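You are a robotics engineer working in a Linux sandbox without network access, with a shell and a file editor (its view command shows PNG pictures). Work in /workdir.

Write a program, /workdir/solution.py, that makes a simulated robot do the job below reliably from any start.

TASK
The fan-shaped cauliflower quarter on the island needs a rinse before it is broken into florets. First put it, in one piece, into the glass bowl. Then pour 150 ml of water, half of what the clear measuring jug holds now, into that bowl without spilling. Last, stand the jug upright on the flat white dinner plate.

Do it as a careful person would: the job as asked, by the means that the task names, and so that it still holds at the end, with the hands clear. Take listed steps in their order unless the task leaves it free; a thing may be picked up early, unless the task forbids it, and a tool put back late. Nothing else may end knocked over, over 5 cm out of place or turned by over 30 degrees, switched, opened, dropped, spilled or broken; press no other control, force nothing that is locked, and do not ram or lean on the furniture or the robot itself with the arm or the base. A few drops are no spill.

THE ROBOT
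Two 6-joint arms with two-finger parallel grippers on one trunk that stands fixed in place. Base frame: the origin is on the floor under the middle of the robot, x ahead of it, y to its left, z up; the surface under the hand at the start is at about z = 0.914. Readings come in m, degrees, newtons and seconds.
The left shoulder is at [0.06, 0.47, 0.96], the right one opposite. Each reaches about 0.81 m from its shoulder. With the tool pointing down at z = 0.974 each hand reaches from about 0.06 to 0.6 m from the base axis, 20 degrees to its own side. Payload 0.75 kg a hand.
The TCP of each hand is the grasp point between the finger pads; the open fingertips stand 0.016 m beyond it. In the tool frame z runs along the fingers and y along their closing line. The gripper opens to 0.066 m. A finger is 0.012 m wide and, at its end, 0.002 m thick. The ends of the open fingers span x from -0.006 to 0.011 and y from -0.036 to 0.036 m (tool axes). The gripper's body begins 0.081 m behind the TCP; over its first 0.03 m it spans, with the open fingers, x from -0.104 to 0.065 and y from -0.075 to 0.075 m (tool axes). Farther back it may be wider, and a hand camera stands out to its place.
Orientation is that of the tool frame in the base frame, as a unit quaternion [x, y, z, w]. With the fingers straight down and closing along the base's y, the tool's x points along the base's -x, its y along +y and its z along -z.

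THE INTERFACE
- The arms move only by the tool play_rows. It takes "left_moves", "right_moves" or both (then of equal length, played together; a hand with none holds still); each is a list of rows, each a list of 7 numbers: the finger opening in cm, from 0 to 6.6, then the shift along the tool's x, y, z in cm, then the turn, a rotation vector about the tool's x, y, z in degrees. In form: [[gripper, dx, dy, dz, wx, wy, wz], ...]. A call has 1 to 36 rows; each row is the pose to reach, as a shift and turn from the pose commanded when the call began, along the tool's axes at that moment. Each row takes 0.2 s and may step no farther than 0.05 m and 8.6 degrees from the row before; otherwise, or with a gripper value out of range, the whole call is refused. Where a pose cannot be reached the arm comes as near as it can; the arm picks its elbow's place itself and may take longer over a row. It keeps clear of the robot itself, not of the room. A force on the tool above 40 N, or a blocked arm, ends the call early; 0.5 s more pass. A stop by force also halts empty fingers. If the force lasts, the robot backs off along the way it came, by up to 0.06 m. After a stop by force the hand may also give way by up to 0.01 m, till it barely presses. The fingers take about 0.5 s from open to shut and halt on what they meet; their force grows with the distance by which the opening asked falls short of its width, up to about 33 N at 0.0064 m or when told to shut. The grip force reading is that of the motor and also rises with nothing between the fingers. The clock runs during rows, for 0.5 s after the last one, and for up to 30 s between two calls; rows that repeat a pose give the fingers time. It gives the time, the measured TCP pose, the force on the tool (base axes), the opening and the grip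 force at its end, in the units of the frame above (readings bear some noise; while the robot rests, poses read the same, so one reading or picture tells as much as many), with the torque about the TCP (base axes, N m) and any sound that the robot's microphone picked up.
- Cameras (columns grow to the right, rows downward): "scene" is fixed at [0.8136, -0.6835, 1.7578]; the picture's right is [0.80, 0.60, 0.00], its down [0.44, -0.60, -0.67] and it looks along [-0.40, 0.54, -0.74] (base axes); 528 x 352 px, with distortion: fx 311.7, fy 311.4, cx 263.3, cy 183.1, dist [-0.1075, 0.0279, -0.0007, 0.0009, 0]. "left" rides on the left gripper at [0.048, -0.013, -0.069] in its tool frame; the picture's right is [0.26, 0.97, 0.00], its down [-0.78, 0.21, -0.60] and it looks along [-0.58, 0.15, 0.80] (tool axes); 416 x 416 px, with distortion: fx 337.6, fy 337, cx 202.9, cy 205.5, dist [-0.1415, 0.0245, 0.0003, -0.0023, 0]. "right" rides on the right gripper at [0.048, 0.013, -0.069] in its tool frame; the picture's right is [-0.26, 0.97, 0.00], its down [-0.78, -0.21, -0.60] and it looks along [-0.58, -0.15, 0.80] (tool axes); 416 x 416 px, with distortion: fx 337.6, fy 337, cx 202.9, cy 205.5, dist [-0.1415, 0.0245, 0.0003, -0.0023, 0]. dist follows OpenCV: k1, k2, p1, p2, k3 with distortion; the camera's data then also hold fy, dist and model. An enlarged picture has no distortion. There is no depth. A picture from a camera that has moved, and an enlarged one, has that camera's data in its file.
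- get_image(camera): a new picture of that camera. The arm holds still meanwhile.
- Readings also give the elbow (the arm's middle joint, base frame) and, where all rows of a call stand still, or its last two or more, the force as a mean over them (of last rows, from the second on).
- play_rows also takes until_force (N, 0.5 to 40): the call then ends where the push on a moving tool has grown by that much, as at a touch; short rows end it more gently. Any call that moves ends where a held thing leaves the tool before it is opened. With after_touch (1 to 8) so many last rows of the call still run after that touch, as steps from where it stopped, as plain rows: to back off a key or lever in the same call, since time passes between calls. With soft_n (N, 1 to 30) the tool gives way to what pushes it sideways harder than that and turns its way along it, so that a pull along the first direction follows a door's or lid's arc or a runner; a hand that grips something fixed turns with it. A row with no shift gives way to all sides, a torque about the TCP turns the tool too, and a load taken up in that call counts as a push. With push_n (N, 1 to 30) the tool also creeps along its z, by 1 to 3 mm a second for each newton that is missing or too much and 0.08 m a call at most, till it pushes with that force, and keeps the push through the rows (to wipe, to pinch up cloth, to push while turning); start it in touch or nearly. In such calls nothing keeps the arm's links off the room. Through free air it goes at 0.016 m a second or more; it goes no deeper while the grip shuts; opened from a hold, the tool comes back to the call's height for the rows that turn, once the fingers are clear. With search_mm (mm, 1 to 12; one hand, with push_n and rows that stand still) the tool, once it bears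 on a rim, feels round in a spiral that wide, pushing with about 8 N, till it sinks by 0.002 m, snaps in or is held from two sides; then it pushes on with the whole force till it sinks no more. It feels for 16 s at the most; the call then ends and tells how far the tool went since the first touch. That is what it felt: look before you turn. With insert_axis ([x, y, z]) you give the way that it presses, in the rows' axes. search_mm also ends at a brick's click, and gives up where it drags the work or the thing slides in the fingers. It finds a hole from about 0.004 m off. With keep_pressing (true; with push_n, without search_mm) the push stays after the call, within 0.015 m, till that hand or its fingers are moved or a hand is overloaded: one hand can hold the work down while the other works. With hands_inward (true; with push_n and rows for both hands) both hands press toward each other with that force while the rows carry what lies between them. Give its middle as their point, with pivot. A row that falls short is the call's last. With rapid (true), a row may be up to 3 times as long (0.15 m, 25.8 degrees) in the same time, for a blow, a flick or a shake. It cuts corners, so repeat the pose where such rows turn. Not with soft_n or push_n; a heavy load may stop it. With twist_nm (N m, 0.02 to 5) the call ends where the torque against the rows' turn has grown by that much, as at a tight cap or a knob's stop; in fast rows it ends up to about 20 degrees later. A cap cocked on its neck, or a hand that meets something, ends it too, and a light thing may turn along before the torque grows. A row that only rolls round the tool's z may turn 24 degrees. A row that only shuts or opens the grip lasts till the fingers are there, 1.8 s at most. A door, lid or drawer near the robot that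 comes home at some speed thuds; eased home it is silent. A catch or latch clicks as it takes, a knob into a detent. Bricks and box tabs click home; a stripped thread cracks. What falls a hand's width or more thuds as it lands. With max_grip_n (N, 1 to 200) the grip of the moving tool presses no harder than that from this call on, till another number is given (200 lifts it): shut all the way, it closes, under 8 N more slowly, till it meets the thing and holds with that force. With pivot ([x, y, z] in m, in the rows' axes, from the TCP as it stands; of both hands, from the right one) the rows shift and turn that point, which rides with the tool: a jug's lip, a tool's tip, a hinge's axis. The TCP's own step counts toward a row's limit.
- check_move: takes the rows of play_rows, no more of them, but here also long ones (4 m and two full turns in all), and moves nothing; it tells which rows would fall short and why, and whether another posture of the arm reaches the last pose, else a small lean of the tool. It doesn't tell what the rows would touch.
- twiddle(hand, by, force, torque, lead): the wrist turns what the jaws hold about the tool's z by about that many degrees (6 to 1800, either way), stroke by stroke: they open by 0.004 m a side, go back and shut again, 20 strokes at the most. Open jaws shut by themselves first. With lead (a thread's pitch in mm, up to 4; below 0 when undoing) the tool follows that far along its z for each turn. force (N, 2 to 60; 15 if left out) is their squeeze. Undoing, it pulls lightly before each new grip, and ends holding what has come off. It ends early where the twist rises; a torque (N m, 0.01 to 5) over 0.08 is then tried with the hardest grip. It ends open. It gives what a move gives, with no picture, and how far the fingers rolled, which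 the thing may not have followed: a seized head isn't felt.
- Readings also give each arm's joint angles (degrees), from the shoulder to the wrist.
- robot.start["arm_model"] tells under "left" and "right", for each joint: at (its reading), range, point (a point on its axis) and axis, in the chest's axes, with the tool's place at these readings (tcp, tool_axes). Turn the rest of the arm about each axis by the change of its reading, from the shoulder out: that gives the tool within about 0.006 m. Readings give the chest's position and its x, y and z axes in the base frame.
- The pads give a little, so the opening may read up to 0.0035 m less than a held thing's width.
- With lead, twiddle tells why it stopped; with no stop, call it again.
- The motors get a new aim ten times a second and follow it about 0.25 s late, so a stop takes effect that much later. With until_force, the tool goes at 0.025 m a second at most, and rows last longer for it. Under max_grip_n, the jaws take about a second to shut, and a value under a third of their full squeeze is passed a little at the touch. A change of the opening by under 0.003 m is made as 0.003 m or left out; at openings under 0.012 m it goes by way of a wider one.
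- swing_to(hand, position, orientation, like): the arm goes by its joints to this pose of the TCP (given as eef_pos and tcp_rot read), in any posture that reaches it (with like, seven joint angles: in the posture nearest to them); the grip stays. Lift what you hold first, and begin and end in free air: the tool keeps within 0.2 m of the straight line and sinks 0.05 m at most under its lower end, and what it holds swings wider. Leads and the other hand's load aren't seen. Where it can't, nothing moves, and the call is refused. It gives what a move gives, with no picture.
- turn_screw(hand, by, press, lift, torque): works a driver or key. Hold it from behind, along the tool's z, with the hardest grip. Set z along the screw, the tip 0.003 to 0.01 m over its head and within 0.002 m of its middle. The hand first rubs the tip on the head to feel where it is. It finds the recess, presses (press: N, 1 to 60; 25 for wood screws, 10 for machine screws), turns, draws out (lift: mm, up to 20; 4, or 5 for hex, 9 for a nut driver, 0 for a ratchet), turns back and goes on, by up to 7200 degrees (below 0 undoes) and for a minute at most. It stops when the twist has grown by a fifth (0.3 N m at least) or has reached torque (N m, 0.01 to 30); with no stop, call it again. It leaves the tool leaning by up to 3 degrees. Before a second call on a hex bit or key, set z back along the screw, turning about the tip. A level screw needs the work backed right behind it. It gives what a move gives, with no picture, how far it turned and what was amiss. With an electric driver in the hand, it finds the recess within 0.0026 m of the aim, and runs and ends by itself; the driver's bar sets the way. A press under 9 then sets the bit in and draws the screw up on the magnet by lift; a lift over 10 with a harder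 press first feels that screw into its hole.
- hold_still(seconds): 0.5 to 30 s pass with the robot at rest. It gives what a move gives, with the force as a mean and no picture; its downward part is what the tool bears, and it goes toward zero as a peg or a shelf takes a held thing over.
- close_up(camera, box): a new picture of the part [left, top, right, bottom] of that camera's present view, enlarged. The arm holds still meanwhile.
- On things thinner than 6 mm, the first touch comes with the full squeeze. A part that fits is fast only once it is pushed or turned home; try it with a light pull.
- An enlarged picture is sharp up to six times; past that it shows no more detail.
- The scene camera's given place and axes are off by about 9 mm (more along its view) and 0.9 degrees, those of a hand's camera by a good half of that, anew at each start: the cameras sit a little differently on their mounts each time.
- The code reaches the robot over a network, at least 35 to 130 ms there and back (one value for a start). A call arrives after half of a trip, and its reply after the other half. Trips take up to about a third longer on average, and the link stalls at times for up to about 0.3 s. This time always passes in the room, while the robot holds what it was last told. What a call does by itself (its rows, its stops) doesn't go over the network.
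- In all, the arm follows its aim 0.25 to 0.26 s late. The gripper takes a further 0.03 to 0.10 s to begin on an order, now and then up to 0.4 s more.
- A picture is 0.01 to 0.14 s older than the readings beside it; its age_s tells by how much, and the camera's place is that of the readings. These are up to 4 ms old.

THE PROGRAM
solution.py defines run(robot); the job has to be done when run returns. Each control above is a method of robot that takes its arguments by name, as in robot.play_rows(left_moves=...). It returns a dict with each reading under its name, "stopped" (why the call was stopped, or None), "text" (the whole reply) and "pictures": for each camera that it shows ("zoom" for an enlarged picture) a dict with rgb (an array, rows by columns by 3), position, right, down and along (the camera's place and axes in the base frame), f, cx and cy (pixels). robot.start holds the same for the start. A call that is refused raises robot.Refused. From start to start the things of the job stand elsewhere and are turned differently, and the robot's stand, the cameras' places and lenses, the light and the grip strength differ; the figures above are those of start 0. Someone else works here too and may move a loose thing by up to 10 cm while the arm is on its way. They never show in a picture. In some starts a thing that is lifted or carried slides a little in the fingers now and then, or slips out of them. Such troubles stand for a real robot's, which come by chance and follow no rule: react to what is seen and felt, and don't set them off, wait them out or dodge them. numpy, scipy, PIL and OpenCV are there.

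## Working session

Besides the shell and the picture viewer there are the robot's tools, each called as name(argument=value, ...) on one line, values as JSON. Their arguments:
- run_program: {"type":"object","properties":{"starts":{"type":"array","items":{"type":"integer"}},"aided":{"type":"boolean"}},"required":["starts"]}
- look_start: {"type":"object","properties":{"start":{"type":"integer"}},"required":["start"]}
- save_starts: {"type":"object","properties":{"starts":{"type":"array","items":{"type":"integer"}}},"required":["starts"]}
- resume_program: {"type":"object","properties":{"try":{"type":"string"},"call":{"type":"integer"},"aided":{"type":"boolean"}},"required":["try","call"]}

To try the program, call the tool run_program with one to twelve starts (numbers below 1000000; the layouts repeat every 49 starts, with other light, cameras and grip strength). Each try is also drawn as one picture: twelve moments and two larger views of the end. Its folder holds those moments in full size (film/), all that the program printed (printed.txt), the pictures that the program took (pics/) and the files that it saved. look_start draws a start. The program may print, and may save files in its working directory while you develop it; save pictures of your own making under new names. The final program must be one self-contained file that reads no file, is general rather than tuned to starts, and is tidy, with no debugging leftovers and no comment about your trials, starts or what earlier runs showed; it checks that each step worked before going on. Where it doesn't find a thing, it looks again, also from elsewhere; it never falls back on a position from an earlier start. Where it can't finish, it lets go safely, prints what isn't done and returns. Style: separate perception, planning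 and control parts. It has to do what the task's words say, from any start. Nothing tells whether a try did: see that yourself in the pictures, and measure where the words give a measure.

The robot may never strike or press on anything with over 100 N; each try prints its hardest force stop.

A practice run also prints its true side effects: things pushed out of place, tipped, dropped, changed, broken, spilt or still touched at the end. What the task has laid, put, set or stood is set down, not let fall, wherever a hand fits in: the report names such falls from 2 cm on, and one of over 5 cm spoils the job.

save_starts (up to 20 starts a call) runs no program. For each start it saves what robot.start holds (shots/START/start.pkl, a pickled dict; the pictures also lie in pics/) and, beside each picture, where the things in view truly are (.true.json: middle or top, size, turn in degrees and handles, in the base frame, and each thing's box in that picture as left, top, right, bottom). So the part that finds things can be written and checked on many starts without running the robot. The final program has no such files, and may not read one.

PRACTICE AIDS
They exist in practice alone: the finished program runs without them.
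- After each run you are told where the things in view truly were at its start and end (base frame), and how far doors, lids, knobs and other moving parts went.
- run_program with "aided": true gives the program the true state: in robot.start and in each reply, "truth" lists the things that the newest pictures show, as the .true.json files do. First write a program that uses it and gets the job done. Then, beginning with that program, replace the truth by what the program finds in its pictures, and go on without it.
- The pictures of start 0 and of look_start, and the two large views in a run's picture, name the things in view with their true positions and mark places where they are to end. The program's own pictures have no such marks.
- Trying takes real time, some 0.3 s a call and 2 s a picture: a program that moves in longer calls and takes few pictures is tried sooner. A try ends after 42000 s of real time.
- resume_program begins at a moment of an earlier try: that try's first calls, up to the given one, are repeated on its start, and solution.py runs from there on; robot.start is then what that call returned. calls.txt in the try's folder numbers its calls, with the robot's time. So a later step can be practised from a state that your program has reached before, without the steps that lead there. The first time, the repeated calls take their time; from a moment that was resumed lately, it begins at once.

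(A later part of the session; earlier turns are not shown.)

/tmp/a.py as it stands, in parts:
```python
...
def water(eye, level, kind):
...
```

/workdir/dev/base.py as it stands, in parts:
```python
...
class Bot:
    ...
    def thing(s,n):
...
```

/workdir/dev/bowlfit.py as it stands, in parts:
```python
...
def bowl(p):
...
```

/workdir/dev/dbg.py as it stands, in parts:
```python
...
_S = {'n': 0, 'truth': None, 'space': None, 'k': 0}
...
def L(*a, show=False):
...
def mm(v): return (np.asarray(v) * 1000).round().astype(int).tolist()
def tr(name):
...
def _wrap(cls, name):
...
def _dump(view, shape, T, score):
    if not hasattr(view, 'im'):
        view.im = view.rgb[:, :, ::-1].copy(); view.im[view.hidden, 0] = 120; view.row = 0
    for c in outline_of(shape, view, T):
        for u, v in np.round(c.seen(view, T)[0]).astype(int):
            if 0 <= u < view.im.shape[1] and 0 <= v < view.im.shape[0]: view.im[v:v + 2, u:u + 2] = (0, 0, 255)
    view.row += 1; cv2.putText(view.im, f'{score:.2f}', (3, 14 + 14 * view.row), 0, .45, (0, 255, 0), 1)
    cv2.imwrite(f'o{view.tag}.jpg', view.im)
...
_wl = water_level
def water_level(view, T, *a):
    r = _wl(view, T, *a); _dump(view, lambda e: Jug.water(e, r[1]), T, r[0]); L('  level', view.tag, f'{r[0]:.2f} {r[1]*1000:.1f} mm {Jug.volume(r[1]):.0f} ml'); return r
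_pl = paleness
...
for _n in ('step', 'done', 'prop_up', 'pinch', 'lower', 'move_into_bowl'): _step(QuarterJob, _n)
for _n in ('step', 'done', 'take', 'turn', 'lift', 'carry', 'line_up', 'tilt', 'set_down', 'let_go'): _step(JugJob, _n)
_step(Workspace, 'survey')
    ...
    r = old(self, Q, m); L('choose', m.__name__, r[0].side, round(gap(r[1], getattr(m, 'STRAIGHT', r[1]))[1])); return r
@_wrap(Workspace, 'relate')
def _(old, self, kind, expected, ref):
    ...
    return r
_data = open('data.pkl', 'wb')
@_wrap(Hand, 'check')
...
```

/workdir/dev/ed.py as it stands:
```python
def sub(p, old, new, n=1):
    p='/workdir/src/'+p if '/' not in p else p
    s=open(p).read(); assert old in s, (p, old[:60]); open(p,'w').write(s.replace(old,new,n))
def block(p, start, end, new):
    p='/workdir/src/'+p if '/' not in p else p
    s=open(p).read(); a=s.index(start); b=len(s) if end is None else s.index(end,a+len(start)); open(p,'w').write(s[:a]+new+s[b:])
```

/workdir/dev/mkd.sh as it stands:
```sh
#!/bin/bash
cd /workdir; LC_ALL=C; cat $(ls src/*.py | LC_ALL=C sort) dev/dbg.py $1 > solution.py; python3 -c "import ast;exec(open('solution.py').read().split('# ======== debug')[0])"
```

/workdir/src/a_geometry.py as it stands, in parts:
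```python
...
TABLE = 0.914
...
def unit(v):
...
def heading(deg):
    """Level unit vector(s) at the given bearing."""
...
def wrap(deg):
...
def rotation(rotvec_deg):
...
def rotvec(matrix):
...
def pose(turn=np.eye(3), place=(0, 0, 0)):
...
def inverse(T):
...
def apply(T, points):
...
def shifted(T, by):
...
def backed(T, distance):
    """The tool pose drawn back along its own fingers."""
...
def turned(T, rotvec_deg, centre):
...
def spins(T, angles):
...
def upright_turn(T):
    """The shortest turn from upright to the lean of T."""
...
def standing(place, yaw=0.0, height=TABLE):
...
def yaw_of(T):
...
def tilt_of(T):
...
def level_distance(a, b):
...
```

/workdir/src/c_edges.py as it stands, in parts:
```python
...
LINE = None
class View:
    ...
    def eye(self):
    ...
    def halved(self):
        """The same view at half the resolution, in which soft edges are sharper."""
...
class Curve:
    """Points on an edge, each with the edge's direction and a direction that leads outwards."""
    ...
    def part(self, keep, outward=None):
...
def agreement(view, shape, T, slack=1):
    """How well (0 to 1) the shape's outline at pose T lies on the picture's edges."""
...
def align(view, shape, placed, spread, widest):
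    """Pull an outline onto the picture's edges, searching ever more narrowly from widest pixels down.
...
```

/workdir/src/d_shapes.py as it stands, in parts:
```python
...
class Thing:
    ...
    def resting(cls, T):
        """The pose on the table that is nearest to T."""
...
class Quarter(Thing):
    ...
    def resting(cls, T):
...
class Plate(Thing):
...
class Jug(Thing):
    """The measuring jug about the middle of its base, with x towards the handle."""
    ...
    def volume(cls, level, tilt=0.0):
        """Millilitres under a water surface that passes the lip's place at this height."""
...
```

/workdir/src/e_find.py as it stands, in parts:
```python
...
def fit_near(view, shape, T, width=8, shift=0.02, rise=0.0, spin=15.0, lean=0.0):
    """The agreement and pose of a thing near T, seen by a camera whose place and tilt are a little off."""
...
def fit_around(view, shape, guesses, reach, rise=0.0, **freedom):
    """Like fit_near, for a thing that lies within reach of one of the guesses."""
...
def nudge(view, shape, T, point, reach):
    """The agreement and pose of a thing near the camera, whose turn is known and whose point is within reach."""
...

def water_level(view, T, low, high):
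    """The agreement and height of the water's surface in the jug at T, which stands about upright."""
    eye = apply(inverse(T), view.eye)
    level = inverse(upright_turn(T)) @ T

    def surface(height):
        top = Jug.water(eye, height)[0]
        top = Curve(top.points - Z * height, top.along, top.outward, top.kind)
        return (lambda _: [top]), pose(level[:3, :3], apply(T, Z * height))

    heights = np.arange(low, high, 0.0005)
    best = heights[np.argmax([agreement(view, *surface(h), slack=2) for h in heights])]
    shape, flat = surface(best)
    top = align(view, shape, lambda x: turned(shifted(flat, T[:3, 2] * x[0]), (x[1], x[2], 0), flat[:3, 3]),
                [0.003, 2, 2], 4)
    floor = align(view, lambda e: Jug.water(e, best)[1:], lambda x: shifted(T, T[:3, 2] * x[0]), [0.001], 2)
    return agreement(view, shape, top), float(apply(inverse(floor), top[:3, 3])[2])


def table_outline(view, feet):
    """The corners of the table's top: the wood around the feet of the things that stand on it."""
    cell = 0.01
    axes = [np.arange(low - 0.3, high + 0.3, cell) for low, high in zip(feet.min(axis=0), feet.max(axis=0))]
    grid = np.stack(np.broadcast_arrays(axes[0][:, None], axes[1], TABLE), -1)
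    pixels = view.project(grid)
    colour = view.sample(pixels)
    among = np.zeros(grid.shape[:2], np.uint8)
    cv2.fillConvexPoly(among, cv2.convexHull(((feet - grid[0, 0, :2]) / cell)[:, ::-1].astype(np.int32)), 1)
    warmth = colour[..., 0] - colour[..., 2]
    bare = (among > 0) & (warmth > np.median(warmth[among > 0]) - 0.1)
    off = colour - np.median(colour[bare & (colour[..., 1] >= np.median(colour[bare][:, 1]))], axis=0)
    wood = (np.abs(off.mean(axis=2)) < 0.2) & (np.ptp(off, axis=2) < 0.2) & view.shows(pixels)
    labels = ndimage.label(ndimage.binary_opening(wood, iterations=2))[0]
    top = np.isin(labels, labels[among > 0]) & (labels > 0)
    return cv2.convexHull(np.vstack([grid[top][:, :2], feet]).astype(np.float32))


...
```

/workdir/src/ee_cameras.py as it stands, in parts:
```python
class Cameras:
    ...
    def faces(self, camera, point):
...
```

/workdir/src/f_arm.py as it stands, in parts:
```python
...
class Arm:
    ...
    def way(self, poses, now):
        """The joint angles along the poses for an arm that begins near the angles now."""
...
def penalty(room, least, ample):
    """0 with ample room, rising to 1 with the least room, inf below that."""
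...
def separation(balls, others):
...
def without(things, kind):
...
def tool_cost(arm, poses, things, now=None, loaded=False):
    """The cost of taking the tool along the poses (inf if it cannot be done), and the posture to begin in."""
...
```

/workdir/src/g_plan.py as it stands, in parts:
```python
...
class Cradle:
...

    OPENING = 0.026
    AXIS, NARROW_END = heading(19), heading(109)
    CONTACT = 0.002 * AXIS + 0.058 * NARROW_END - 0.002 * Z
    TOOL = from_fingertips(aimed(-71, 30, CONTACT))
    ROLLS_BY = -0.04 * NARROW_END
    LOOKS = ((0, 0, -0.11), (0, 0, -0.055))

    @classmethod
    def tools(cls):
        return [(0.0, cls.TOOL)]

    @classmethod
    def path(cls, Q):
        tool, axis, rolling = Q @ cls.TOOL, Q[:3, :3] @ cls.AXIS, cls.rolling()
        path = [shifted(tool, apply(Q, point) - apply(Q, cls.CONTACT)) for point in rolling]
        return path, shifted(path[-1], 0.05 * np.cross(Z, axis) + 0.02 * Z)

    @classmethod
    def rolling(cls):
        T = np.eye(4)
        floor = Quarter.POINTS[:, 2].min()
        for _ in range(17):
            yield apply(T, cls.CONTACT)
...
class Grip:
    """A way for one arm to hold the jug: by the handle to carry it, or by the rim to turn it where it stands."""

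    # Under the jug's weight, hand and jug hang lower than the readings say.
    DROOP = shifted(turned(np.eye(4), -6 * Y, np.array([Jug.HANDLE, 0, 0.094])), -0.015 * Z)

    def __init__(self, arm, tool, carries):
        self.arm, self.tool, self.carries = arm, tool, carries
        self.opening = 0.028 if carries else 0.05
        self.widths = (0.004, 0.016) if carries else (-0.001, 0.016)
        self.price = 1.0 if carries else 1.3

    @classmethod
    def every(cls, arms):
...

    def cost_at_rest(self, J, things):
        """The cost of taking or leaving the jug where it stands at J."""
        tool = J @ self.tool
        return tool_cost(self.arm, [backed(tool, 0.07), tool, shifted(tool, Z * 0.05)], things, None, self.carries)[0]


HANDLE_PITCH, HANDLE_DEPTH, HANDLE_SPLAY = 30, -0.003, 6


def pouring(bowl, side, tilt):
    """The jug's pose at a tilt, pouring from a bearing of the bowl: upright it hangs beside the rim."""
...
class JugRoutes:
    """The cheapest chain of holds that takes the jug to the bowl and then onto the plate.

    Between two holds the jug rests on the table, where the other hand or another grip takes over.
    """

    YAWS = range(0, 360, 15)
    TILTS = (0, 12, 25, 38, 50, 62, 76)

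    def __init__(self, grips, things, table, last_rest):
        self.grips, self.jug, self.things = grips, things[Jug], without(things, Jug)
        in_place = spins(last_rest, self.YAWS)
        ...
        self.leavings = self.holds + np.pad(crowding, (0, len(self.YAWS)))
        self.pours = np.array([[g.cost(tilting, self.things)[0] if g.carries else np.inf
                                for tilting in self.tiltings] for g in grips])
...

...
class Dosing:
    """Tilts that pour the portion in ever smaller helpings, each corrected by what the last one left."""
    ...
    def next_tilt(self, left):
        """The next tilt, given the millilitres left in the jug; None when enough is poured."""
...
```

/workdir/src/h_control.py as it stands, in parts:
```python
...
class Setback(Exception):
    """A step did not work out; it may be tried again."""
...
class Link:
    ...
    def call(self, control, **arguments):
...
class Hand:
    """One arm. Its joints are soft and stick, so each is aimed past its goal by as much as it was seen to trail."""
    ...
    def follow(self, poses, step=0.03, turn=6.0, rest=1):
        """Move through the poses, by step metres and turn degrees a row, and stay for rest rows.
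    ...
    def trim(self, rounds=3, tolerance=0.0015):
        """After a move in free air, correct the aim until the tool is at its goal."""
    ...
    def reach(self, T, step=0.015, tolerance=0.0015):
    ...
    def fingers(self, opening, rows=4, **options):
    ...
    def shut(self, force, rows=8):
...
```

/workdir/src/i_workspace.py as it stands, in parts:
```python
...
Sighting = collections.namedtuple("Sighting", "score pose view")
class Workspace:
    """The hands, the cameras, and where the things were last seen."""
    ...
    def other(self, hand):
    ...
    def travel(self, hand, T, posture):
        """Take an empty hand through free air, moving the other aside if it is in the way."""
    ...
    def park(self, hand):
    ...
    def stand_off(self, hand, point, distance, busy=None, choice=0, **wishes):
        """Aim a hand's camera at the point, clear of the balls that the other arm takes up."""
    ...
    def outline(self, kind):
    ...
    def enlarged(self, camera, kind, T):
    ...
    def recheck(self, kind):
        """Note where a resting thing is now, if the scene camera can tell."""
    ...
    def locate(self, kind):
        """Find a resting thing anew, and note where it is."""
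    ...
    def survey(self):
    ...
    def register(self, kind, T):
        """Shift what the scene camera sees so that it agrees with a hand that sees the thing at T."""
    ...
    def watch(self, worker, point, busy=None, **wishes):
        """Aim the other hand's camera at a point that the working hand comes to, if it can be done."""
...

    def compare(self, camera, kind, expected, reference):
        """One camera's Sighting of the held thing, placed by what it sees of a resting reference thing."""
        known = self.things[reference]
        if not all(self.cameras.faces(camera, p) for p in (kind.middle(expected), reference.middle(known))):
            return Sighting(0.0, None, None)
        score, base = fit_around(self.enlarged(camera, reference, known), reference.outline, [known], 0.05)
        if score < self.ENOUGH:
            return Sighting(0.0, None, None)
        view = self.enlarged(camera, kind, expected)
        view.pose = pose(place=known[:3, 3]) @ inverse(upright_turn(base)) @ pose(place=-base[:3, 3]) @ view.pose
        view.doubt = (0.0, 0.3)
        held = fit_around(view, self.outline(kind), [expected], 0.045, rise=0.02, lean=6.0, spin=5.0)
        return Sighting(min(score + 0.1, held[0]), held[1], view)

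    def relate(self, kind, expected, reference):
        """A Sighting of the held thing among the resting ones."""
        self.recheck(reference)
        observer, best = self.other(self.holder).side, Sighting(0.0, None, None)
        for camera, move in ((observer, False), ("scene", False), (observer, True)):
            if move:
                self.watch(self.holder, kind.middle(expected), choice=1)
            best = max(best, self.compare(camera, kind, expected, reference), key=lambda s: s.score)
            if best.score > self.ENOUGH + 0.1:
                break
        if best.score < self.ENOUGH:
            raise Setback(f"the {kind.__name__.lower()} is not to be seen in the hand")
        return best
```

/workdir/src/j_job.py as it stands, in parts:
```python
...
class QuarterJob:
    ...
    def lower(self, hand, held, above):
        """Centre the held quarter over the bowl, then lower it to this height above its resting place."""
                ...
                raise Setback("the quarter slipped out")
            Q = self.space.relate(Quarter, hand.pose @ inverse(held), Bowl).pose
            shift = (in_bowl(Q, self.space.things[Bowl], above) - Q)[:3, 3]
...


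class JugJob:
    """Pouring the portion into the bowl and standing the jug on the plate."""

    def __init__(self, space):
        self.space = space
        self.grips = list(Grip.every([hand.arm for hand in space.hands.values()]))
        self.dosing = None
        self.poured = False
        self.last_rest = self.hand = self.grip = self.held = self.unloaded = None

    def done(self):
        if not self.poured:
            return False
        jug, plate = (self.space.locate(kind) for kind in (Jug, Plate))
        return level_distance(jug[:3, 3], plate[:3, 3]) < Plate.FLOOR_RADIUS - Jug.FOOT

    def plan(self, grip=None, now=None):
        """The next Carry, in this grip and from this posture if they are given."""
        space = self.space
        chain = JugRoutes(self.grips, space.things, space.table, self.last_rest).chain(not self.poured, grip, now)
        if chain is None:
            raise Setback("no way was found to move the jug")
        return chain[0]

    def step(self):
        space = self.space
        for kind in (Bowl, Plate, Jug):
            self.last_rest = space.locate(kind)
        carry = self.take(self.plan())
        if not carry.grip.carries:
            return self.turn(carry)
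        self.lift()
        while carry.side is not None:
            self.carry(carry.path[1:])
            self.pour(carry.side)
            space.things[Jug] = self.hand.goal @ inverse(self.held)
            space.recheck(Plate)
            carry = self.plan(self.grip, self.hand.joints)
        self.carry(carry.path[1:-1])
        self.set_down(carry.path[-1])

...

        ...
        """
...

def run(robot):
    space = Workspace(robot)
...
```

```bash
cd /workdir; cat > /tmp/e.py <<'E'
exec(open('/workdir/dev/ed.py').read())
block('e_find.py','def water_level(','def table_outline(','''def water_level(view, T, low, high):
    """The agreement and height of the water's surface in the jug at T, which stands about upright."""
    level = inverse(upright_turn(T)) @ T

    def surface(height):
        return Jug.shore(height), pose(level[:3, :3], apply(T, Z * height))

    heights = np.arange(low, high, 0.0005)
    best = heights[np.argmax([agreement(view, *surface(h), slack=2) for h in heights])]
    shape, flat = surface(best)
    top = align(view, shape, lambda x: turned(shifted(flat, T[:3, 2] * x[0]), (x[1], x[2], 0), flat[:3, 3]),
                [0.003, 1, 1], 4)
    floor = align(view, Jug.shore(Jug.FLOOR), lambda x: shifted(T, T[:3, 2] * (Jug.FLOOR + x[0])), [0.001], 2)
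    return agreement(view, shape, top), Jug.FLOOR + float(apply(inverse(floor), top[:3, 3])[2])


''')
sub('d_shapes.py','''    @classmethod
    def filled(''','''    @classmethod
    def shore(cls, level):
        """The outline, about its own middle, of the line where water of this depth meets the near and far wall."""
        ring = Curve.ring(cls.BORE + cls.FLARE * (level - cls.FLOOR), 0, LINE)
        return lambda eye: [ring.part(np.abs(ring.outward @ unit(eye * (1, 1, 0))) > 0.35)]

    @classmethod
    def filled(''')
sub('g_plan.py','''    def cost_at_rest(self, J, things):
        """The cost of taking or leaving the jug where it stands at J."""
        tool = J @ self.tool
        return tool_cost(self.arm, [backed(tool, 0.07), tool, shifted(tool, Z * 0.05)], things, None, self.carries)[0]


HANDLE_PITCH, HANDLE_DEPTH, HANDLE_SPLAY = 30, -0.003, 6
''','''    def away(self, tool, distance):
        """The tool drawn back from its hold: level from the handle, along its fingers from the rim."""
        return shifted(tool, -distance * unit(tool[:3, 2] * (1, 1, not self.carries)))

    def cost_at_rest(self, J, things):
        """The cost of taking or leaving the jug where it stands at J."""
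        tool = J @ self.tool
        path = [self.away(tool, 0.075), tool, shifted(tool, Z * 0.05)]
        return tool_cost(self.arm, path, things, None, self.carries)[0]

    def cost_to_pour(self, jugs, things, eye, now=None):
        """Like cost; the wrist also has to stay well bent, and the arm should not hide the jug from the eye."""
        cost, posture = self.cost(jugs, things, now)
        if np.isfinite(cost):
            tools = [J @ self.tool for J in jugs]
            cost += penalty(np.abs(self.arm.way(tools, posture)[:, 4]).min(), 8, 35)
            for J, balls in zip(jugs[::3], self.arm.balls(tools[::3])):
                middle = Jug.middle(J)
                sight = np.insert(middle + np.outer(np.linspace(0, 0.5, 15), unit(eye - middle)), 3, 0, axis=1)
                cost += 0.3 * min(penalty(separation(sight, balls), -0.02, 0.06), 1.5)
        return cost


HANDLE_PITCH, HANDLE_DEPTH, HANDLE_SPLAY = 30, -0.007, 6
''')
sub('g_plan.py','def __init__(self, grips, things, table, last_rest):','def __init__(self, grips, things, table, last_rest, eye):')
sub('g_plan.py','[[g.cost(tilting, self.things)[0] if g.carries','[[g.cost_to_pour(tilting, self.things, eye) if g.carries')
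sub('g_plan.py','TILTS = (0, 12, 25, 38, 50, 62, 76)','TILTS = (0, 12, 25, 37, 48, 60, 72)')
sub('g_plan.py','''    # Under the jug's weight, hand and jug hang lower than the readings say.
    DROOP = shifted(turned(np.eye(4), -6 * Y, np.array([Jug.HANDLE, 0, 0.094])), -0.015 * Z)
''','''    # Under the jug's weight, hand and jug hang lower than the readings say.
    DROOP = shifted(turned(np.eye(4), -5 * Y, np.array([Jug.HANDLE, 0, 0.094])), -0.005 * Z)
''')
sub('g_plan.py',"self.widths = (0.004, 0.016) if carries else (-0.001, 0.016)","self.widths = (0.0092, 0.014) if carries else (-0.001, 0.016)")

block('i_workspace.py','    def compare(',None,'''    def compare(self, camera, kind, expected, reference):
        """One camera's Sighting of the held thing, placed by what it sees of a resting reference thing."""
        known = self.things[reference]
        if not all(self.cameras.faces(camera, p) for p in (kind.middle(expected), reference.middle(known))):
            return Sighting(0.0, None, None)
        score, base = fit_around(self.enlarged(camera, reference, known), reference.outline, [known], 0.05)
        if score < self.ENOUGH:
            return Sighting(0.0, None, None)
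        view = self.enlarged(camera, kind, expected)
        view.pose = pose(place=known[:3, 3]) @ inverse(upright_turn(base)) @ pose(place=-base[:3, 3]) @ view.pose
        view.doubt = (0.0, 0.3)
        held = fit_around(view, kind.outline, [expected], 0.045, rise=0.02, lean=6.0, spin=6.0)
        return Sighting(min(score + 0.1, held[0]), held[1], view)

    def relate(self, kind, expected, reference, looks):
        """A Sighting of the held thing among the resting ones.

        Each look is "scene", "hand" for the other hand where it is, or the number of a viewpoint for that hand.
        """
        self.recheck(reference)
        best = Sighting(0.0, None, None)
        for look in looks:
            if isinstance(look, int):
                self.watch(self.holder, kind.middle(expected), choice=look)
            camera = "scene" if look == "scene" else self.other(self.holder).side
            best = max(best, self.compare(camera, kind, expected, reference), key=lambda s: s.score)
            if best.score > self.ENOUGH + 0.1:
                break
        if best.score < self.ENOUGH:
            raise Setback(f"the {kind.__name__.lower()} is not to be seen in the hand")
        return best


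''')
sub('j_job.py','self.space.relate(Quarter, hand.pose @ inverse(held), Bowl).pose','self.space.relate(Quarter, hand.pose @ inverse(held), Bowl, ("hand", "scene", 1)).pose')
block('j_job.py','class JugJob:','def run(robot)','''class JugJob:
    """Pouring the portion into the bowl and standing the jug on the plate.

    For a jug at J the hand reads J @ held, shifted by offset.
    """

    def __init__(self, space):
        self.space = space
        self.grips = list(Grip.every([hand.arm for hand in space.hands.values()]))
        self.dosing = None
        self.poured = False
        self.last_rest = self.hand = self.grip = self.held = self.offset = self.unloaded = None

    def done(self):
        if not self.poured:
            return False
        jug, plate = (self.space.locate(kind) for kind in (Jug, Plate))
        return level_distance(jug[:3, 3], plate[:3, 3]) < Plate.FLOOR_RADIUS - Jug.FOOT

    def tool(self, J):
        return shifted(J @ self.held, self.offset)

    def jug(self, tool):
        return shifted(tool, -self.offset) @ inverse(self.held)

    def plan(self, grip=None, now=None):
        """The next Carry, in this grip and from this posture if they are given."""
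        space = self.space
        routes = JugRoutes(self.grips, space.things, space.table, self.last_rest, space.cameras.scene[:3, 3])
        chain = routes.chain(not self.poured, grip, now)
        if chain is None:
            raise Setback("no way was found to move the jug")
        return chain[0]

    def step(self):
        space = self.space
        for kind in (Bowl, Plate, Jug):
            self.last_rest = space.locate(kind)
        carry = self.take(self.plan())
        if not carry.grip.carries:
            return self.turn(carry)
        self.lift()
        while carry.side is not None:
            self.carry(carry.path[1:])
            self.pour(carry.side)
            space.things[Jug] = self.jug(self.hand.goal)
            space.recheck(Plate)
            carry = self.plan(self.grip, self.hand.joints)
        self.carry(carry.path[1:-1])
        self.set_down(carry.path[-1])

    def inspect(self, hand, carry):
        """Look at the jug with the hand that is to take it; gives its pose as that hand has to take it.

        The jug is known to stand upright, so its seeming lean and turn are the error of the wrist's readings.
        """
        space = self.space
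        known = space.things[Jug]
        space.stand_off(hand, apply(known, (0.03, 0, 0.08)), 0.26, like=carry.posture)
        view = space.cameras.view(hand.side)
        score, seen = fit_around(view, space.outline(Jug), spins(known, (0, -6, 6)), 0.05, spin=4.0)
        if score < space.ENOUGH + 0.1:
            raise Setback("the jug is not where it was")
        J, place = turned(seen, rotvec(known @ inverse(seen)), hand.pose[:3, 3]), carry.grip.tool[:3, 3]
        space.register(Jug, J)
        return shifted(seen, apply(J, place) - apply(seen, place))

    def close_in(self, hand, grip, J, posture):
        """Bring the hand before its hold on the jug at J and look from there; gives the tool's pose in the hold."""
        space = self.space
        ready = grip.away(J @ grip.tool, 0.085)
        space.travel(hand, ready, hand.arm.way([ready], posture)[0])
        for distance in (0.075, 0.06):
            hand.reach(grip.away(J @ grip.tool, distance), tolerance=0.004)
            view = space.cameras.view(hand.side).halved()
            score, seen = nudge(view, space.outline(Jug), J, grip.tool[:3, 3], 0.025)
            if score > space.ENOUGH + 0.03:
                return seen @ grip.tool
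        if grip.carries:
            raise Setback("the jug's handle is not to be seen")
        return J @ grip.tool

    def take(self, carry):
        space, grip = self.space, carry.grip
        hand = space.hands[grip.arm.side]
        space.park(space.other(hand))
        J = self.inspect(hand, carry)
        self.last_rest = space.things[Jug]
        carry = self.plan(grip, carry.posture)
        tool = self.close_in(hand, grip, J, carry.posture)
        hand.opening = grip.opening
        hand.reach(grip.away(tool, 0.035))
        for _ in range(3):
            hand.reach(tool, 0.008)
            hand.shut(200.0 if grip.carries else 15.0)
            if grip.widths[0] < hand.width < grip.widths[1]:
                break
            too_deep = 0.003 < hand.width < grip.widths[0]
            hand.fingers(grip.opening)
            if not too_deep:
                raise Setback("the fingers missed the jug")
            tool = grip.away(tool, 0.007)
        else:
            raise Setback("the handle does not come between the pads")
        self.hand, self.grip, self.unloaded = hand, grip, hand.trail
        self.offset = (tool - self.last_rest @ grip.tool)[:3, 3]
        self.held = inverse(self.last_rest) @ shifted(tool, -self.offset)
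        space.holder = hand
        return carry

    def turn(self, carry):
        self.hand.follow([self.tool(shifted(J, Z * 0.003)) for J in carry.path], step=0.008, turn=3, rest=2)
        self.let_go(carry.path[-1])

    def lift(self):
        self.held = inverse(Grip.DROOP) @ self.held
        self.hand.trail = self.unloaded + Hand.JUG_TRAIL
        self.hand.follow([self.tool(shifted(self.last_rest, Z * 0.065))], step=0.007)
        self.hand.trim()

    def carry(self, path):
        self.hand.follow([self.tool(path[0])], step=0.012)
        self.hand.trim(1)
        self.hand.follow([self.tool(J) for J in path], step=0.014, turn=4, rest=2)
        self.hand.trim()

    def sight(self, reference, looks=("scene", 0, 1)):
        """See how the jug hangs in the hand, and where it is from the reference thing."""
        tool = self.hand.pose
        seen = self.space.relate(Jug, self.jug(tool), reference, looks)
        self.offset = tool[:3, 3] - apply(seen.pose, self.held[:3, 3])
        self.held = inverse(seen.pose) @ shifted(tool, -self.offset)
        return seen

    def measure(self, seen):
        """The millilitres in the upright jug."""
        space = self.space
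        score, level = water_level(seen.view, seen.pose, 0.009, space.level + (0.004 if self.dosing else 0.02))
        if score < space.ENOUGH:
            raise Setback("the water's level is not to be seen")
        space.level = level
        return Jug.volume(level)

    def pour(self, side):
        for _ in range(8):
            left = self.measure(self.sight(Bowl))
            self.dosing = self.dosing or Dosing(left)
            tilt = self.dosing.next_tilt(left)
            if tilt is None:
                self.poured = True
                return self.space.park(self.space.other(self.hand))
            side = self.tilt(side, tilt)
        raise Setback("the water does not come out")

    def best_side(self, side, tilts):
        """The side, near the given one, from which the jug as it is held pours most easily."""
        space = self.space
        grip = Grip(self.grip.arm, self.held, True)
        things = {kind: shifted(T, self.offset) for kind, T in without(space.things, Jug).items()}
        costs = {s: 0.02 * abs(s - side) + grip.cost_to_pour([pouring(things[Bowl], s, t) for t in tilts], things,
                                                             space.cameras.scene[:3, 3], self.hand.joints)
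                 for s in side + np.arange(-30, 31, 5)}
        side = min(costs, key=costs.get)
        if not np.isfinite(costs[side]):
            raise Setback("the arm cannot tilt the jug here")
        return side

    def tilt(self, side, tilt):
        """Tilt the jug over the bowl, let it run out and right it again; gives the side that it poured from."""
        space, hand = self.space, self.hand

        def tools(angles):
            return [self.tool(pouring(space.things[Bowl], side, t)) for t in angles]

        side = self.best_side(side, JugRoutes.TILTS)
        hand.follow(tools([0]), step=0.01, turn=3, rest=0)
        hand.follow(tools(np.arange(3, 49, 3)))
        hand.trim()
        self.sight(Bowl, ["scene"])
        hand.follow(tools([48]), step=0.008, turn=2)
        hand.trim(1)
        hand.follow(tools(np.linspace(48, tilt, 14)), rest=4)
        self.wait()
        hand.follow(tools([*np.arange(tilt, 0, -3), 0]), rest=4)
        hand.trim()
        return side

    def wait(self):
        self.space.link.call("hold_still", seconds=3)

    def set_down(self, J):
        space, hand = self.space, self.hand
        hand.reach(self.tool(shifted(J, Z * 0.05)), 0.008)
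        if J[2, 3] > TABLE + Plate.FLOOR / 2:
            space.things[Jug] = J
            self.sight(Plate)
            J = standing(space.things[Plate][:3, 3], yaw_of(self.jug(hand.pose)), J[2, 3])
            hand.reach(self.tool(shifted(J, Z * 0.05)), 0.008)
        hand.follow([self.tool(J)], step=0.005, rest=0)
        hand.trail = self.unloaded
        hand.follow([self.tool(shifted(J, -Z * 0.005) @ Grip.DROOP)], step=0.004, turn=1, rest=3)
        self.let_go(J)

    def let_go(self, J):
        space, hand = self.space, self.hand
        hand.fingers(self.grip.opening)
        space.holder, space.things[Jug] = None, Jug.resting(J)
        hand.follow([self.grip.away(hand.goal, 0.075)], step=0.01)
        hand.fingers(Hand.WIDE, 2)
        for free in space.hands.values():
            space.park(free)


''')
E
python3 /tmp/e.py; cat dev/t_routes.py; cat dev/near.py | head -30
```

```text
exec(open('dev/lib.py').read())
import time
st=shot(0); arms=[Arm(h,st) for h in('left','right')]; grips=list(Grip.every(arms)); rng=np.random.default_rng(int(sys.argv[1]))
for s in range(49):
    t=truth(s); q=t['quarter']['centre']; j=t['jug']
    W={Bowl:standing(t['bowl']['centre']),Plate:standing(t['plate']['centre']),Block:standing((q[0]+.291,q[1]-.53)),Jug:standing(np.array(j['centre'])-.012*heading(j['yaw']),j['yaw'])}
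    tab=np.float32([(q[0]-.235,q[1]+.12),(q[0]-.235,-1),(1.2,-1),(1.2,q[1]+.12)])
    if sys.argv[1]!='0':
        for _ in range(99):
            k=[Bowl,Plate,Jug][rng.integers(3)]; V=dict(W); V[k]=turned(shifted(W[k],heading(rng.uniform(0,360))*rng.uniform(.05,.1)),Z*rng.uniform(-30,30),W[k][:3,3])
            if clearance(placed_balls([V[Jug]],Jug.BALLS),without(V,Jug))>.01 and V[k][0,3]>q[0]-.235+.06 and level_distance(V[Plate][:3,3],V[Block][:3,3])>.34: W=V; break
    t0=time.time(); R=JugRoutes(grips,W,tab,W[Jug]); C=R.chain(True)
    o=[f"{c.grip.arm.side[0]}{'' if c.grip.carries else 'rim'}{'' if c.side is None else 'P'}{yaw_of(c.path[-1]):.0f}{'^' if c.path[1][2,3]>TABLE+.1 else ''}" for c in C] if C else ['NONE']
    if sys.argv[1]=='0' or not C or time.time()-t0>4: print(s,f'{R.before[0]:.1f}',*o,f'{time.time()-t0:.0f}s',end=' | ',flush=True)
import os
def near_set():
    out=[]
    for f in sorted(glob.glob('/workdir/runs/0[2-9]*/f???[lr]_1.pkl')):
        n,g,r=pickle.load(open(f,'rb'))
        vf=f'{os.path.dirname(f)}/v{os.path.basename(f)[1:5]}.pkl'; d=pickle.load(open(vf,'rb'))
        if not d.get('extra'): continue
        tool=d['extra']['left' if f[-7]=='l' else 'right'][0]
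        p=apply(inverse(tool),apply(g,(Jug.HANDLE,0,.094)))
        if abs(g[2,3]-TABLE)<.03 and np.hypot(p[0],p[1])<.02 and .03<p[2]<.09: out.append((f.split('/')[-2].replace('start','')+'/'+os.path.basename(f)[1:5],vload(vf),g,r[1],tool))
    return out
```

```bash
cd /workdir; sed -i "s/R=JugRoutes(grips,W,tab,W\[Jug\])/R=JugRoutes(grips,W,tab,W[Jug],np.array(shot(s)['pictures']['scene']['position']))/" dev/t_routes.py; time python3 dev/t_routes.py 0
cat > /tmp/e.py <<'E'
exec(open('/workdir/dev/ed.py').read())
f='/workdir/dev/dbg.py'
sub(f,"""    if not hasattr(view, 'im'):
""","""    if not hasattr(view, 'im') or view.im.shape != view.rgb.shape:
""")
sub(f,"""r = _wl(view, T, *a); _dump(view, lambda e: Jug.water(e, r[1]), T, r[0]);""","""r = _wl(view, T, *a); _dump(view, Jug.shore(r[1]), pose((inverse(upright_turn(T)) @ T)[:3, :3], apply(T, Z * r[1])), r[0]);""")
sub(f,"'carry', 'line_up', 'tilt'","'carry', 'close_in', 'tilt'")
block(f,"@_wrap(Workspace, 'relate')","_data = open",'''@_wrap(JugJob, 'sight')
def _(old, self, ref, *a):
    exp = self.jug(self.hand.pose); r = old(self, ref, *a); sp = self.space
    if _S['truth']:
        t, b = tr('jug'), tr('bowl' if ref is Bowl else 'plate')
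        low = lambda T: apply(T, np.vstack([Curve.ring(Jug.FOOT, 0, 0).points, Jug.RIM.points]))[:, 2].min()
        L('  REL', r.view.tag, f"{r.score:.2f} err {mm(apply(r.pose, (.012, 0, .072)) - sp.things[ref][:3, 3] * (1, 1, 0) - t[0] + np.multiply(b[0], (1, 1, 0)))} low seen {mm(low(r.pose) - t[3])} fk {mm(low(exp) - t[3])} yaw {wrap(yaw_of(r.pose) - t[1]):.0f} tilt {tilt_of(r.pose):.1f}/{t[2]} fk {tilt_of(exp):.1f} chg {rotvec(inverse(exp) @ r.pose).round(1).tolist()} held {rotvec(self.grip.tool @ inverse(self.held)).round(1).tolist()} off {mm(self.offset)} w {self.hand.width}")
    return r
''')
E
python3 /tmp/e.py
cat > dev/x4.py <<'E'
# pours beside the bowl, so that the report tells the poured amount
def pouring(bowl, side, tilt):
    out, height = (np.interp(tilt, (0, 50, 60), values) for values in ((0.2, 0.17, 0.17), (0.195, 0.175, 0.16)))
    R = rotation(Z * side) @ rotation(-Y * tilt)
    return pose(R, bowl[:3, 3] + heading(side) * out + Z * height - R @ Jug.LIP)
_T = []
def _next(self, left):
    L(f'left {left:.0f}', show=True)
    return _T.pop(0) if _T else None
Dosing.next_tilt = _next
def _wait(self):
    for s in (0.5, 2, 3):
        self.space.link.call('hold_still', seconds=s); self.sight(Bowl, ['scene'])
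JugJob.wait = _wait
def run(robot):
    _S['truth'] = robot.start.get('truth')
    _T[:] = [(61, 63, 65, 67)[int(robot.start['pictures']['scene']['f'] * 10) % 4]]; L(_T, show=True)
    try:
        space = Workspace(robot); space.survey(); job = JugJob(space)
        for _ in range(6):
            job.step()
            if job.done(): break
        job.measure(Sighting(1, *(lambda v: (fit_near(v, Jug.outline, shifted(space.things[Jug], Z * .008), 4, rise=.02, lean=1, spin=3)[1], v))(space.enlarged('scene', Jug, space.things[Jug]))))
    except Exception: L(_tb.format_exc()); L(_tb.format_exc().strip().split('\n')[-1][:150], show=True)
E
dev/mkd.sh dev/x4.py
```

```text
0 3.9 rrim-133 lP-135 l-148 r180 1s | 1 4.7 lrim141 r-150 lP-150 l-150 r-165 1s | 2 5.1 rrim-54 rrim-144 lP-135 l-135 r-165 1s | 3 3.7 rrim-154 lP-150 l-150 r165 1s | 4 3.5 rP-60 r-60 1s | 5 4.0 r-120 rP165 r165 1s | 6 3.3 lP-135 l-150 r-165 1s | 7 3.7 rrim-157 lP-150 l-150 r165 1s | 8 4.8 rrim128 r180 lP-135 l-150 r180 1s | 9 3.6 r-150 lP-135 l-150 r180 1s | 10 5.2 rrim-39 r-120 lP-135 l-150 r-165 1s | 11 2.9 rP165 r150 1s | 12 5.3 rrim-50 rrim-155 lP-135 l-150 r165 1s | 13 3.4 r-150 lP-135 l-135 r-165 1s | 14 5.9 rrim-162 lP-135 l-165 r180 1s | 15 3.4 r-168 lP-135 l-150 r-165 1s | 16 5.8 rrim-52 r-135 lP-150 l-150 r180 1s | 17 3.9 lrim-113 lP-120 l-165 r-165 1s | 18 4.5 r-120 lP-135 l-165 r180 1s | 19 4.2 rrim119 r179 lP-135 l-150 r180 1s | 20 3.6 rrim159 rP165^ r165^ 1s | 21 3.9 r-120 lP-135 l-135 r-165 1s | 22 2.8 lP-135 l-150 r-165 1s | 23 4.0 rP-60 r-60 1s | 24 2.6 lP-120 l-165 r-165 1s | 25 3.0 rrim165 lP-135 l-165 r-165 1s | 26 3.8 rrim-180 lP-150 l-150 r180 1s | 27 3.9 rrim120 r165 lP-135 l-150 r-165 1s | 28 3.7 r-165 lP-150 l-165 r165 1s | 29 3.2 rP165 r165 1s | 30 2.9 lP-120 l-165 r-165 1s | 31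 4.8 rrim-143 lP-135 l-150 r180 1s | 32 4.8 lrim94 lrim169 lP-135 l-146 r-165 1s | 33 3.6 r-105 lP-135 l-135 r-150 1s | 34 5.2 rrim-49 r-120 lP-135 l-135 r-165 1s | 35 4.2 r-135 lP-135 l-150 r165 1s | 36 2.9 lP-135 l-136 r180 1s | 37 3.4 r180 lP-135 l-150 r180 1s | 38 4.0 lrim-108 lP-120 l-165 r-165 1s | 39 3.7 rrim-135 lP-135 l-135 r-165 1s | 40 2.4 lP-150 l-150 r165 1s | 41 6.1 rrim135 r-165 lP-135 l-165 r180 1s | 42 4.0 r-120 lP-135 l-150 r180 1s | 43 3.8 r-165 lP-135 l-165 r-165 0s | 44 2.5 lP-135 l-135 r180 1s | 45 4.2 rrim-26 r-120 lP-135 l-135 r-165 1s | 46 3.7 lrim-135 lP-135 l-150 r-165 1s | 47 3.0 lP-135 l-168 r180 1s | 48 5.2 lrim-57 lrim-132 lP-135 l-150 r180 1s | 
real	0m30.980s
user	0m30.983s
sys	0m0.092s
```

run_program(starts=[22,24,40,6], aided=true)

```text
start 22: the program ran to its end; ended at 32 s after 27 calls; force stops 0; side effects: none; picture: runs/028_start22/film.png
truly, at the start (base frame, m): cored cauliflower quarter middle [0.556, 0.381, 0.976], turned -90.0 degrees; glass bowl middle [0.509, 0.215, 0.961], turned -90.0 degrees; measuring jug middle [0.427, -0.035, 0.986], turned 170.0 degrees; dinner plate middle [0.46, -0.27, 0.926], turned -90.0 degrees; cauliflower leaf middle [0.519, 0.335, 0.943], turned -90.0 degrees; cauliflower floret middle [0.537, 0.347, 0.954], turned -90.0 degrees; cauliflower floret middle [0.519, 0.366, 0.943], turned -90.0 degrees; cauliflower floret middle [0.515, 0.406, 0.947], turned -90.0 degrees; cauliflower floret middle [0.53, 0.431, 0.968], turned -90.0 degrees; cauliflower floret middle [0.585, 0.363, 0.968], turned -90.0 degrees; cauliflower floret middle [0.575, 0.379, 0.942], turned -90.0 degrees
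truly, at the end (base frame, m): cored cauliflower quarter middle [0.556, 0.381, 0.976], turned -90.0 degrees; glass bowl middle [0.507, 0.217, 0.961], turned -86.0 degrees; measuring jug middle [0.427, -0.035, 0.986], turned 170.0 degrees; dinner plate middle [0.46, -0.27, 0.926], turned -90.0 degrees; cauliflower floret middle [0.537, 0.347, 0.954], turned -90.0 degrees; cauliflower floret middle [0.519, 0.366, 0.943], turned -90.0 degrees; cauliflower floret middle [0.585, 0.363, 0.968], turned -90.0 degrees; cauliflower floret middle [0.515, 0.406, 0.947], turned -90.0 degrees; cauliflower floret middle [0.575, 0.379, 0.942], turned -90.0 degrees
[0] [63]
[27] step SETBACK the fingers missed the jug
[27] <run_path>.Setback: the fingers missed the jug

start 24: the program ran to its end; ended at 91 s after 71 calls; force stops 8, the hardest at 40 N; side effects: spilled 53 ml or g; jug is still touched; something was spilt; jug does not stay where it was left; picture: runs/028_start24/film.png
truly, at the start (base frame, m): cored cauliflower quarter middle [0.606, 0.431, 0.976], turned -90.0 degrees; glass bowl middle [0.645, 0.253, 0.961], turned -178.0 degrees; measuring jug middle [0.54, 0.022, 0.986], turned -151.0 degrees; dinner plate middle [0.51, -0.22, 0.926], turned -90.0 degrees
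truly, at the end (base frame, m): cored cauliflower quarter middle [0.606, 0.431, 0.976], turned -90.0 degrees; glass bowl middle [0.645, 0.253, 0.961], turned -178.0 degrees; measuring jug middle [0.517, 0.032, 1.117], turned -132.0 degrees; dinner plate middle [0.51, -0.22, 0.926], turned -90.0 degrees
[0] [67]
[33] left 308
[54] STOP stopped in row 25 (left hand): the force on the tool passed its limit at 40 N (the readings are from after the stop); the commanded pose is now the measured one
[55] STOP stopped in row 3 (left hand): the force on the tool passed its limit at 40 N (the readings are from after the stop); the commanded pose is now the measured one
[62] left 253
[66] STOP stopped in row 5 (left hand): the force on the tool passed its limit at 40 N (the readings are from after the stop); the commanded pose is now the measured one
[67] STOP stopped in row 5 (left hand): the force on the tool passed its limit at 40 N (the readings are from after the stop); the commanded pose is now the measured one
[68] STOP stopped in row 5 (left hand): the force on the tool passed its limit at 40 N (the readings are from after the stop); the commanded pose is now the measured one
[69] STOP stopped in row 5 (left hand): the force on the tool passed its limit at 40 N (the readings are from after the stop); the commanded pose is now the measured one
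[70] STOP stopped in row 5 (left hand): the force on the tool passed its limit at 40 N (the readings are from after the stop); the commanded pose is now the measured one
[71] STOP stopped in row 5 (left hand): the force on the tool passed its limit at 40 N (the readings are from after the stop); the commanded pose is now the measured one
[71] step SETBACK stopped in row 5 (left hand): the force on the tool passed its limit at 40 N (the readings are from after the stop); the
[71] <run_path>.Halt: stopped in row 5 (left hand): the force on the tool passed its limit at 40 N (the readings are from after the stop); the commanded po

start 40: the program ran to its end; ended at 103 s after 80 calls; force stops 0; side effects: spilled 85 ml or g; something was spilt; picture: runs/028_start40/film.png
truly, at the start (base frame, m): cored cauliflower quarter middle [0.456, 0.281, 0.976], turned -90.0 degrees; glass bowl middle [0.446, 0.094, 0.961], turned 87.0 degrees; measuring jug middle [0.334, -0.128, 0.986], turned -168.0 degrees; dinner plate middle [0.36, -0.37, 0.926], turned -90.0 degrees; cauliflower floret middle [0.43, 0.331, 0.968], turned -90.0 degrees; cauliflower floret middle [0.415, 0.306, 0.947], turned -90.0 degrees; cauliflower floret middle [0.419, 0.266, 0.943], turned -90.0 degrees; cauliflower floret middle [0.437, 0.247, 0.954], turned -90.0 degrees; cauliflower floret middle [0.475, 0.279, 0.942], turned -90.0 degrees; cauliflower floret middle [0.485, 0.263, 0.968], turned -90.0 degrees
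truly, at the end (base frame, m): cored cauliflower quarter middle [0.456, 0.281, 0.976], turned -90.0 degrees; glass bowl middle [0.446, 0.094, 0.961], turned 87.0 degrees; measuring jug middle [0.348, -0.379, 0.993], turned 158.0 degrees; dinner plate middle [0.36, -0.37, 0.926], turned -90.0 degrees; cauliflower floret middle [0.43, 0.331, 0.968], turned -90.0 degrees; cauliflower floret middle [0.415, 0.306, 0.947], turned -90.0 degrees; cauliflower floret middle [0.419, 0.266, 0.943], turned -90.0 degrees; cauliflower floret middle [0.437, 0.247, 0.954], turned -90.0 degrees; cauliflower crumb middle [0.515, -0.39, 0.916], turned -90.0 degrees; cauliflower floret middle [0.475, 0.279, 0.942], turned -90.0 degrees; cauliflower floret middle [0.485, 0.263, 0.968], turned -90.0 degrees
[0] [67]
[32] left 300
[58] left 216

start 6: the program ran to its end; ended at 39 s after 32 calls; force stops 6, the hardest at 40 N; side effects: jug is still touched; picture: runs/028_start6/film.png
truly, at the start (base frame, m): cored cauliflower quarter middle [0.556, 0.331, 0.976], turned -90.0 degrees; glass bowl middle [0.509, 0.165, 0.961], turned -90.0 degrees; measuring jug middle [0.508, -0.071, 0.986], turned -170.0 degrees; dinner plate middle [0.46, -0.32, 0.926], turned -90.0 degrees; cauliflower floret middle [0.53, 0.381, 0.968], turned -90.0 degrees; cauliflower floret middle [0.515, 0.356, 0.947], turned -90.0 degrees; cauliflower floret middle [0.519, 0.316, 0.943], turned -90.0 degrees; cauliflower floret middle [0.56, 0.366, 0.947], turned -90.0 degrees; cauliflower floret middle [0.537, 0.297, 0.954], turned -90.0 degrees; cauliflower floret middle [0.575, 0.329, 0.942], turned -90.0 degrees; cauliflower floret middle [0.585, 0.313, 0.968], turned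 -90.0 degrees
truly, at the end (base frame, m): cored cauliflower quarter middle [0.556, 0.331, 0.976], turned -90.0 degrees; glass bowl middle [0.509, 0.165, 0.961], turned -90.0 degrees; measuring jug middle [0.486, -0.062, 1.018], turned -163.0 degrees; dinner plate middle [0.46, -0.32, 0.926], turned -90.0 degrees; cauliflower floret middle [0.537, 0.297, 0.954], turned -90.0 degrees; cauliflower floret middle [0.519, 0.316, 0.943], turned -90.0 degrees; cauliflower crumb middle [0.842, -0.152, 0.996], turned -90.0 degrees; cauliflower floret middle [0.585, 0.313, 0.968], turned -90.0 degrees
[0] [65]
[27] STOP stopped in row 4 (left hand): the force on the tool passed its limit at 40 N (the readings are from after the stop); the commanded pose is now the measured one
[28] STOP stopped in row 4 (left hand): the force on the tool passed its limit at 40 N (the readings are from after the stop); the commanded pose is now the measured one
[29] STOP stopped in row 4 (left hand): the force on the tool passed its limit at 40 N (the readings are from after the stop); the commanded pose is now the measured one
[30] STOP stopped in row 4 (left hand): the force on the tool passed its limit at 40 N (the readings are from after the stop); the commanded pose is now the measured one
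[31] STOP stopped in row 4 (left hand): the force on the tool passed its limit at 40 N (the readings are from after the stop); the commanded pose is now the measured one
[32] STOP stopped in row 4 (left hand): the force on the tool passed its limit at 40 N (the readings are from after the stop); the commanded pose is now the measured one
[32] step SETBACK stopped in row 4 (left hand): the force on the tool passed its limit at 40 N (the readings are from after the stop); the
[32] <run_path>.Halt: stopped in row 4 (left hand): the force on the tool passed its limit at 40 N (the readings are from after the stop); the commanded po
```

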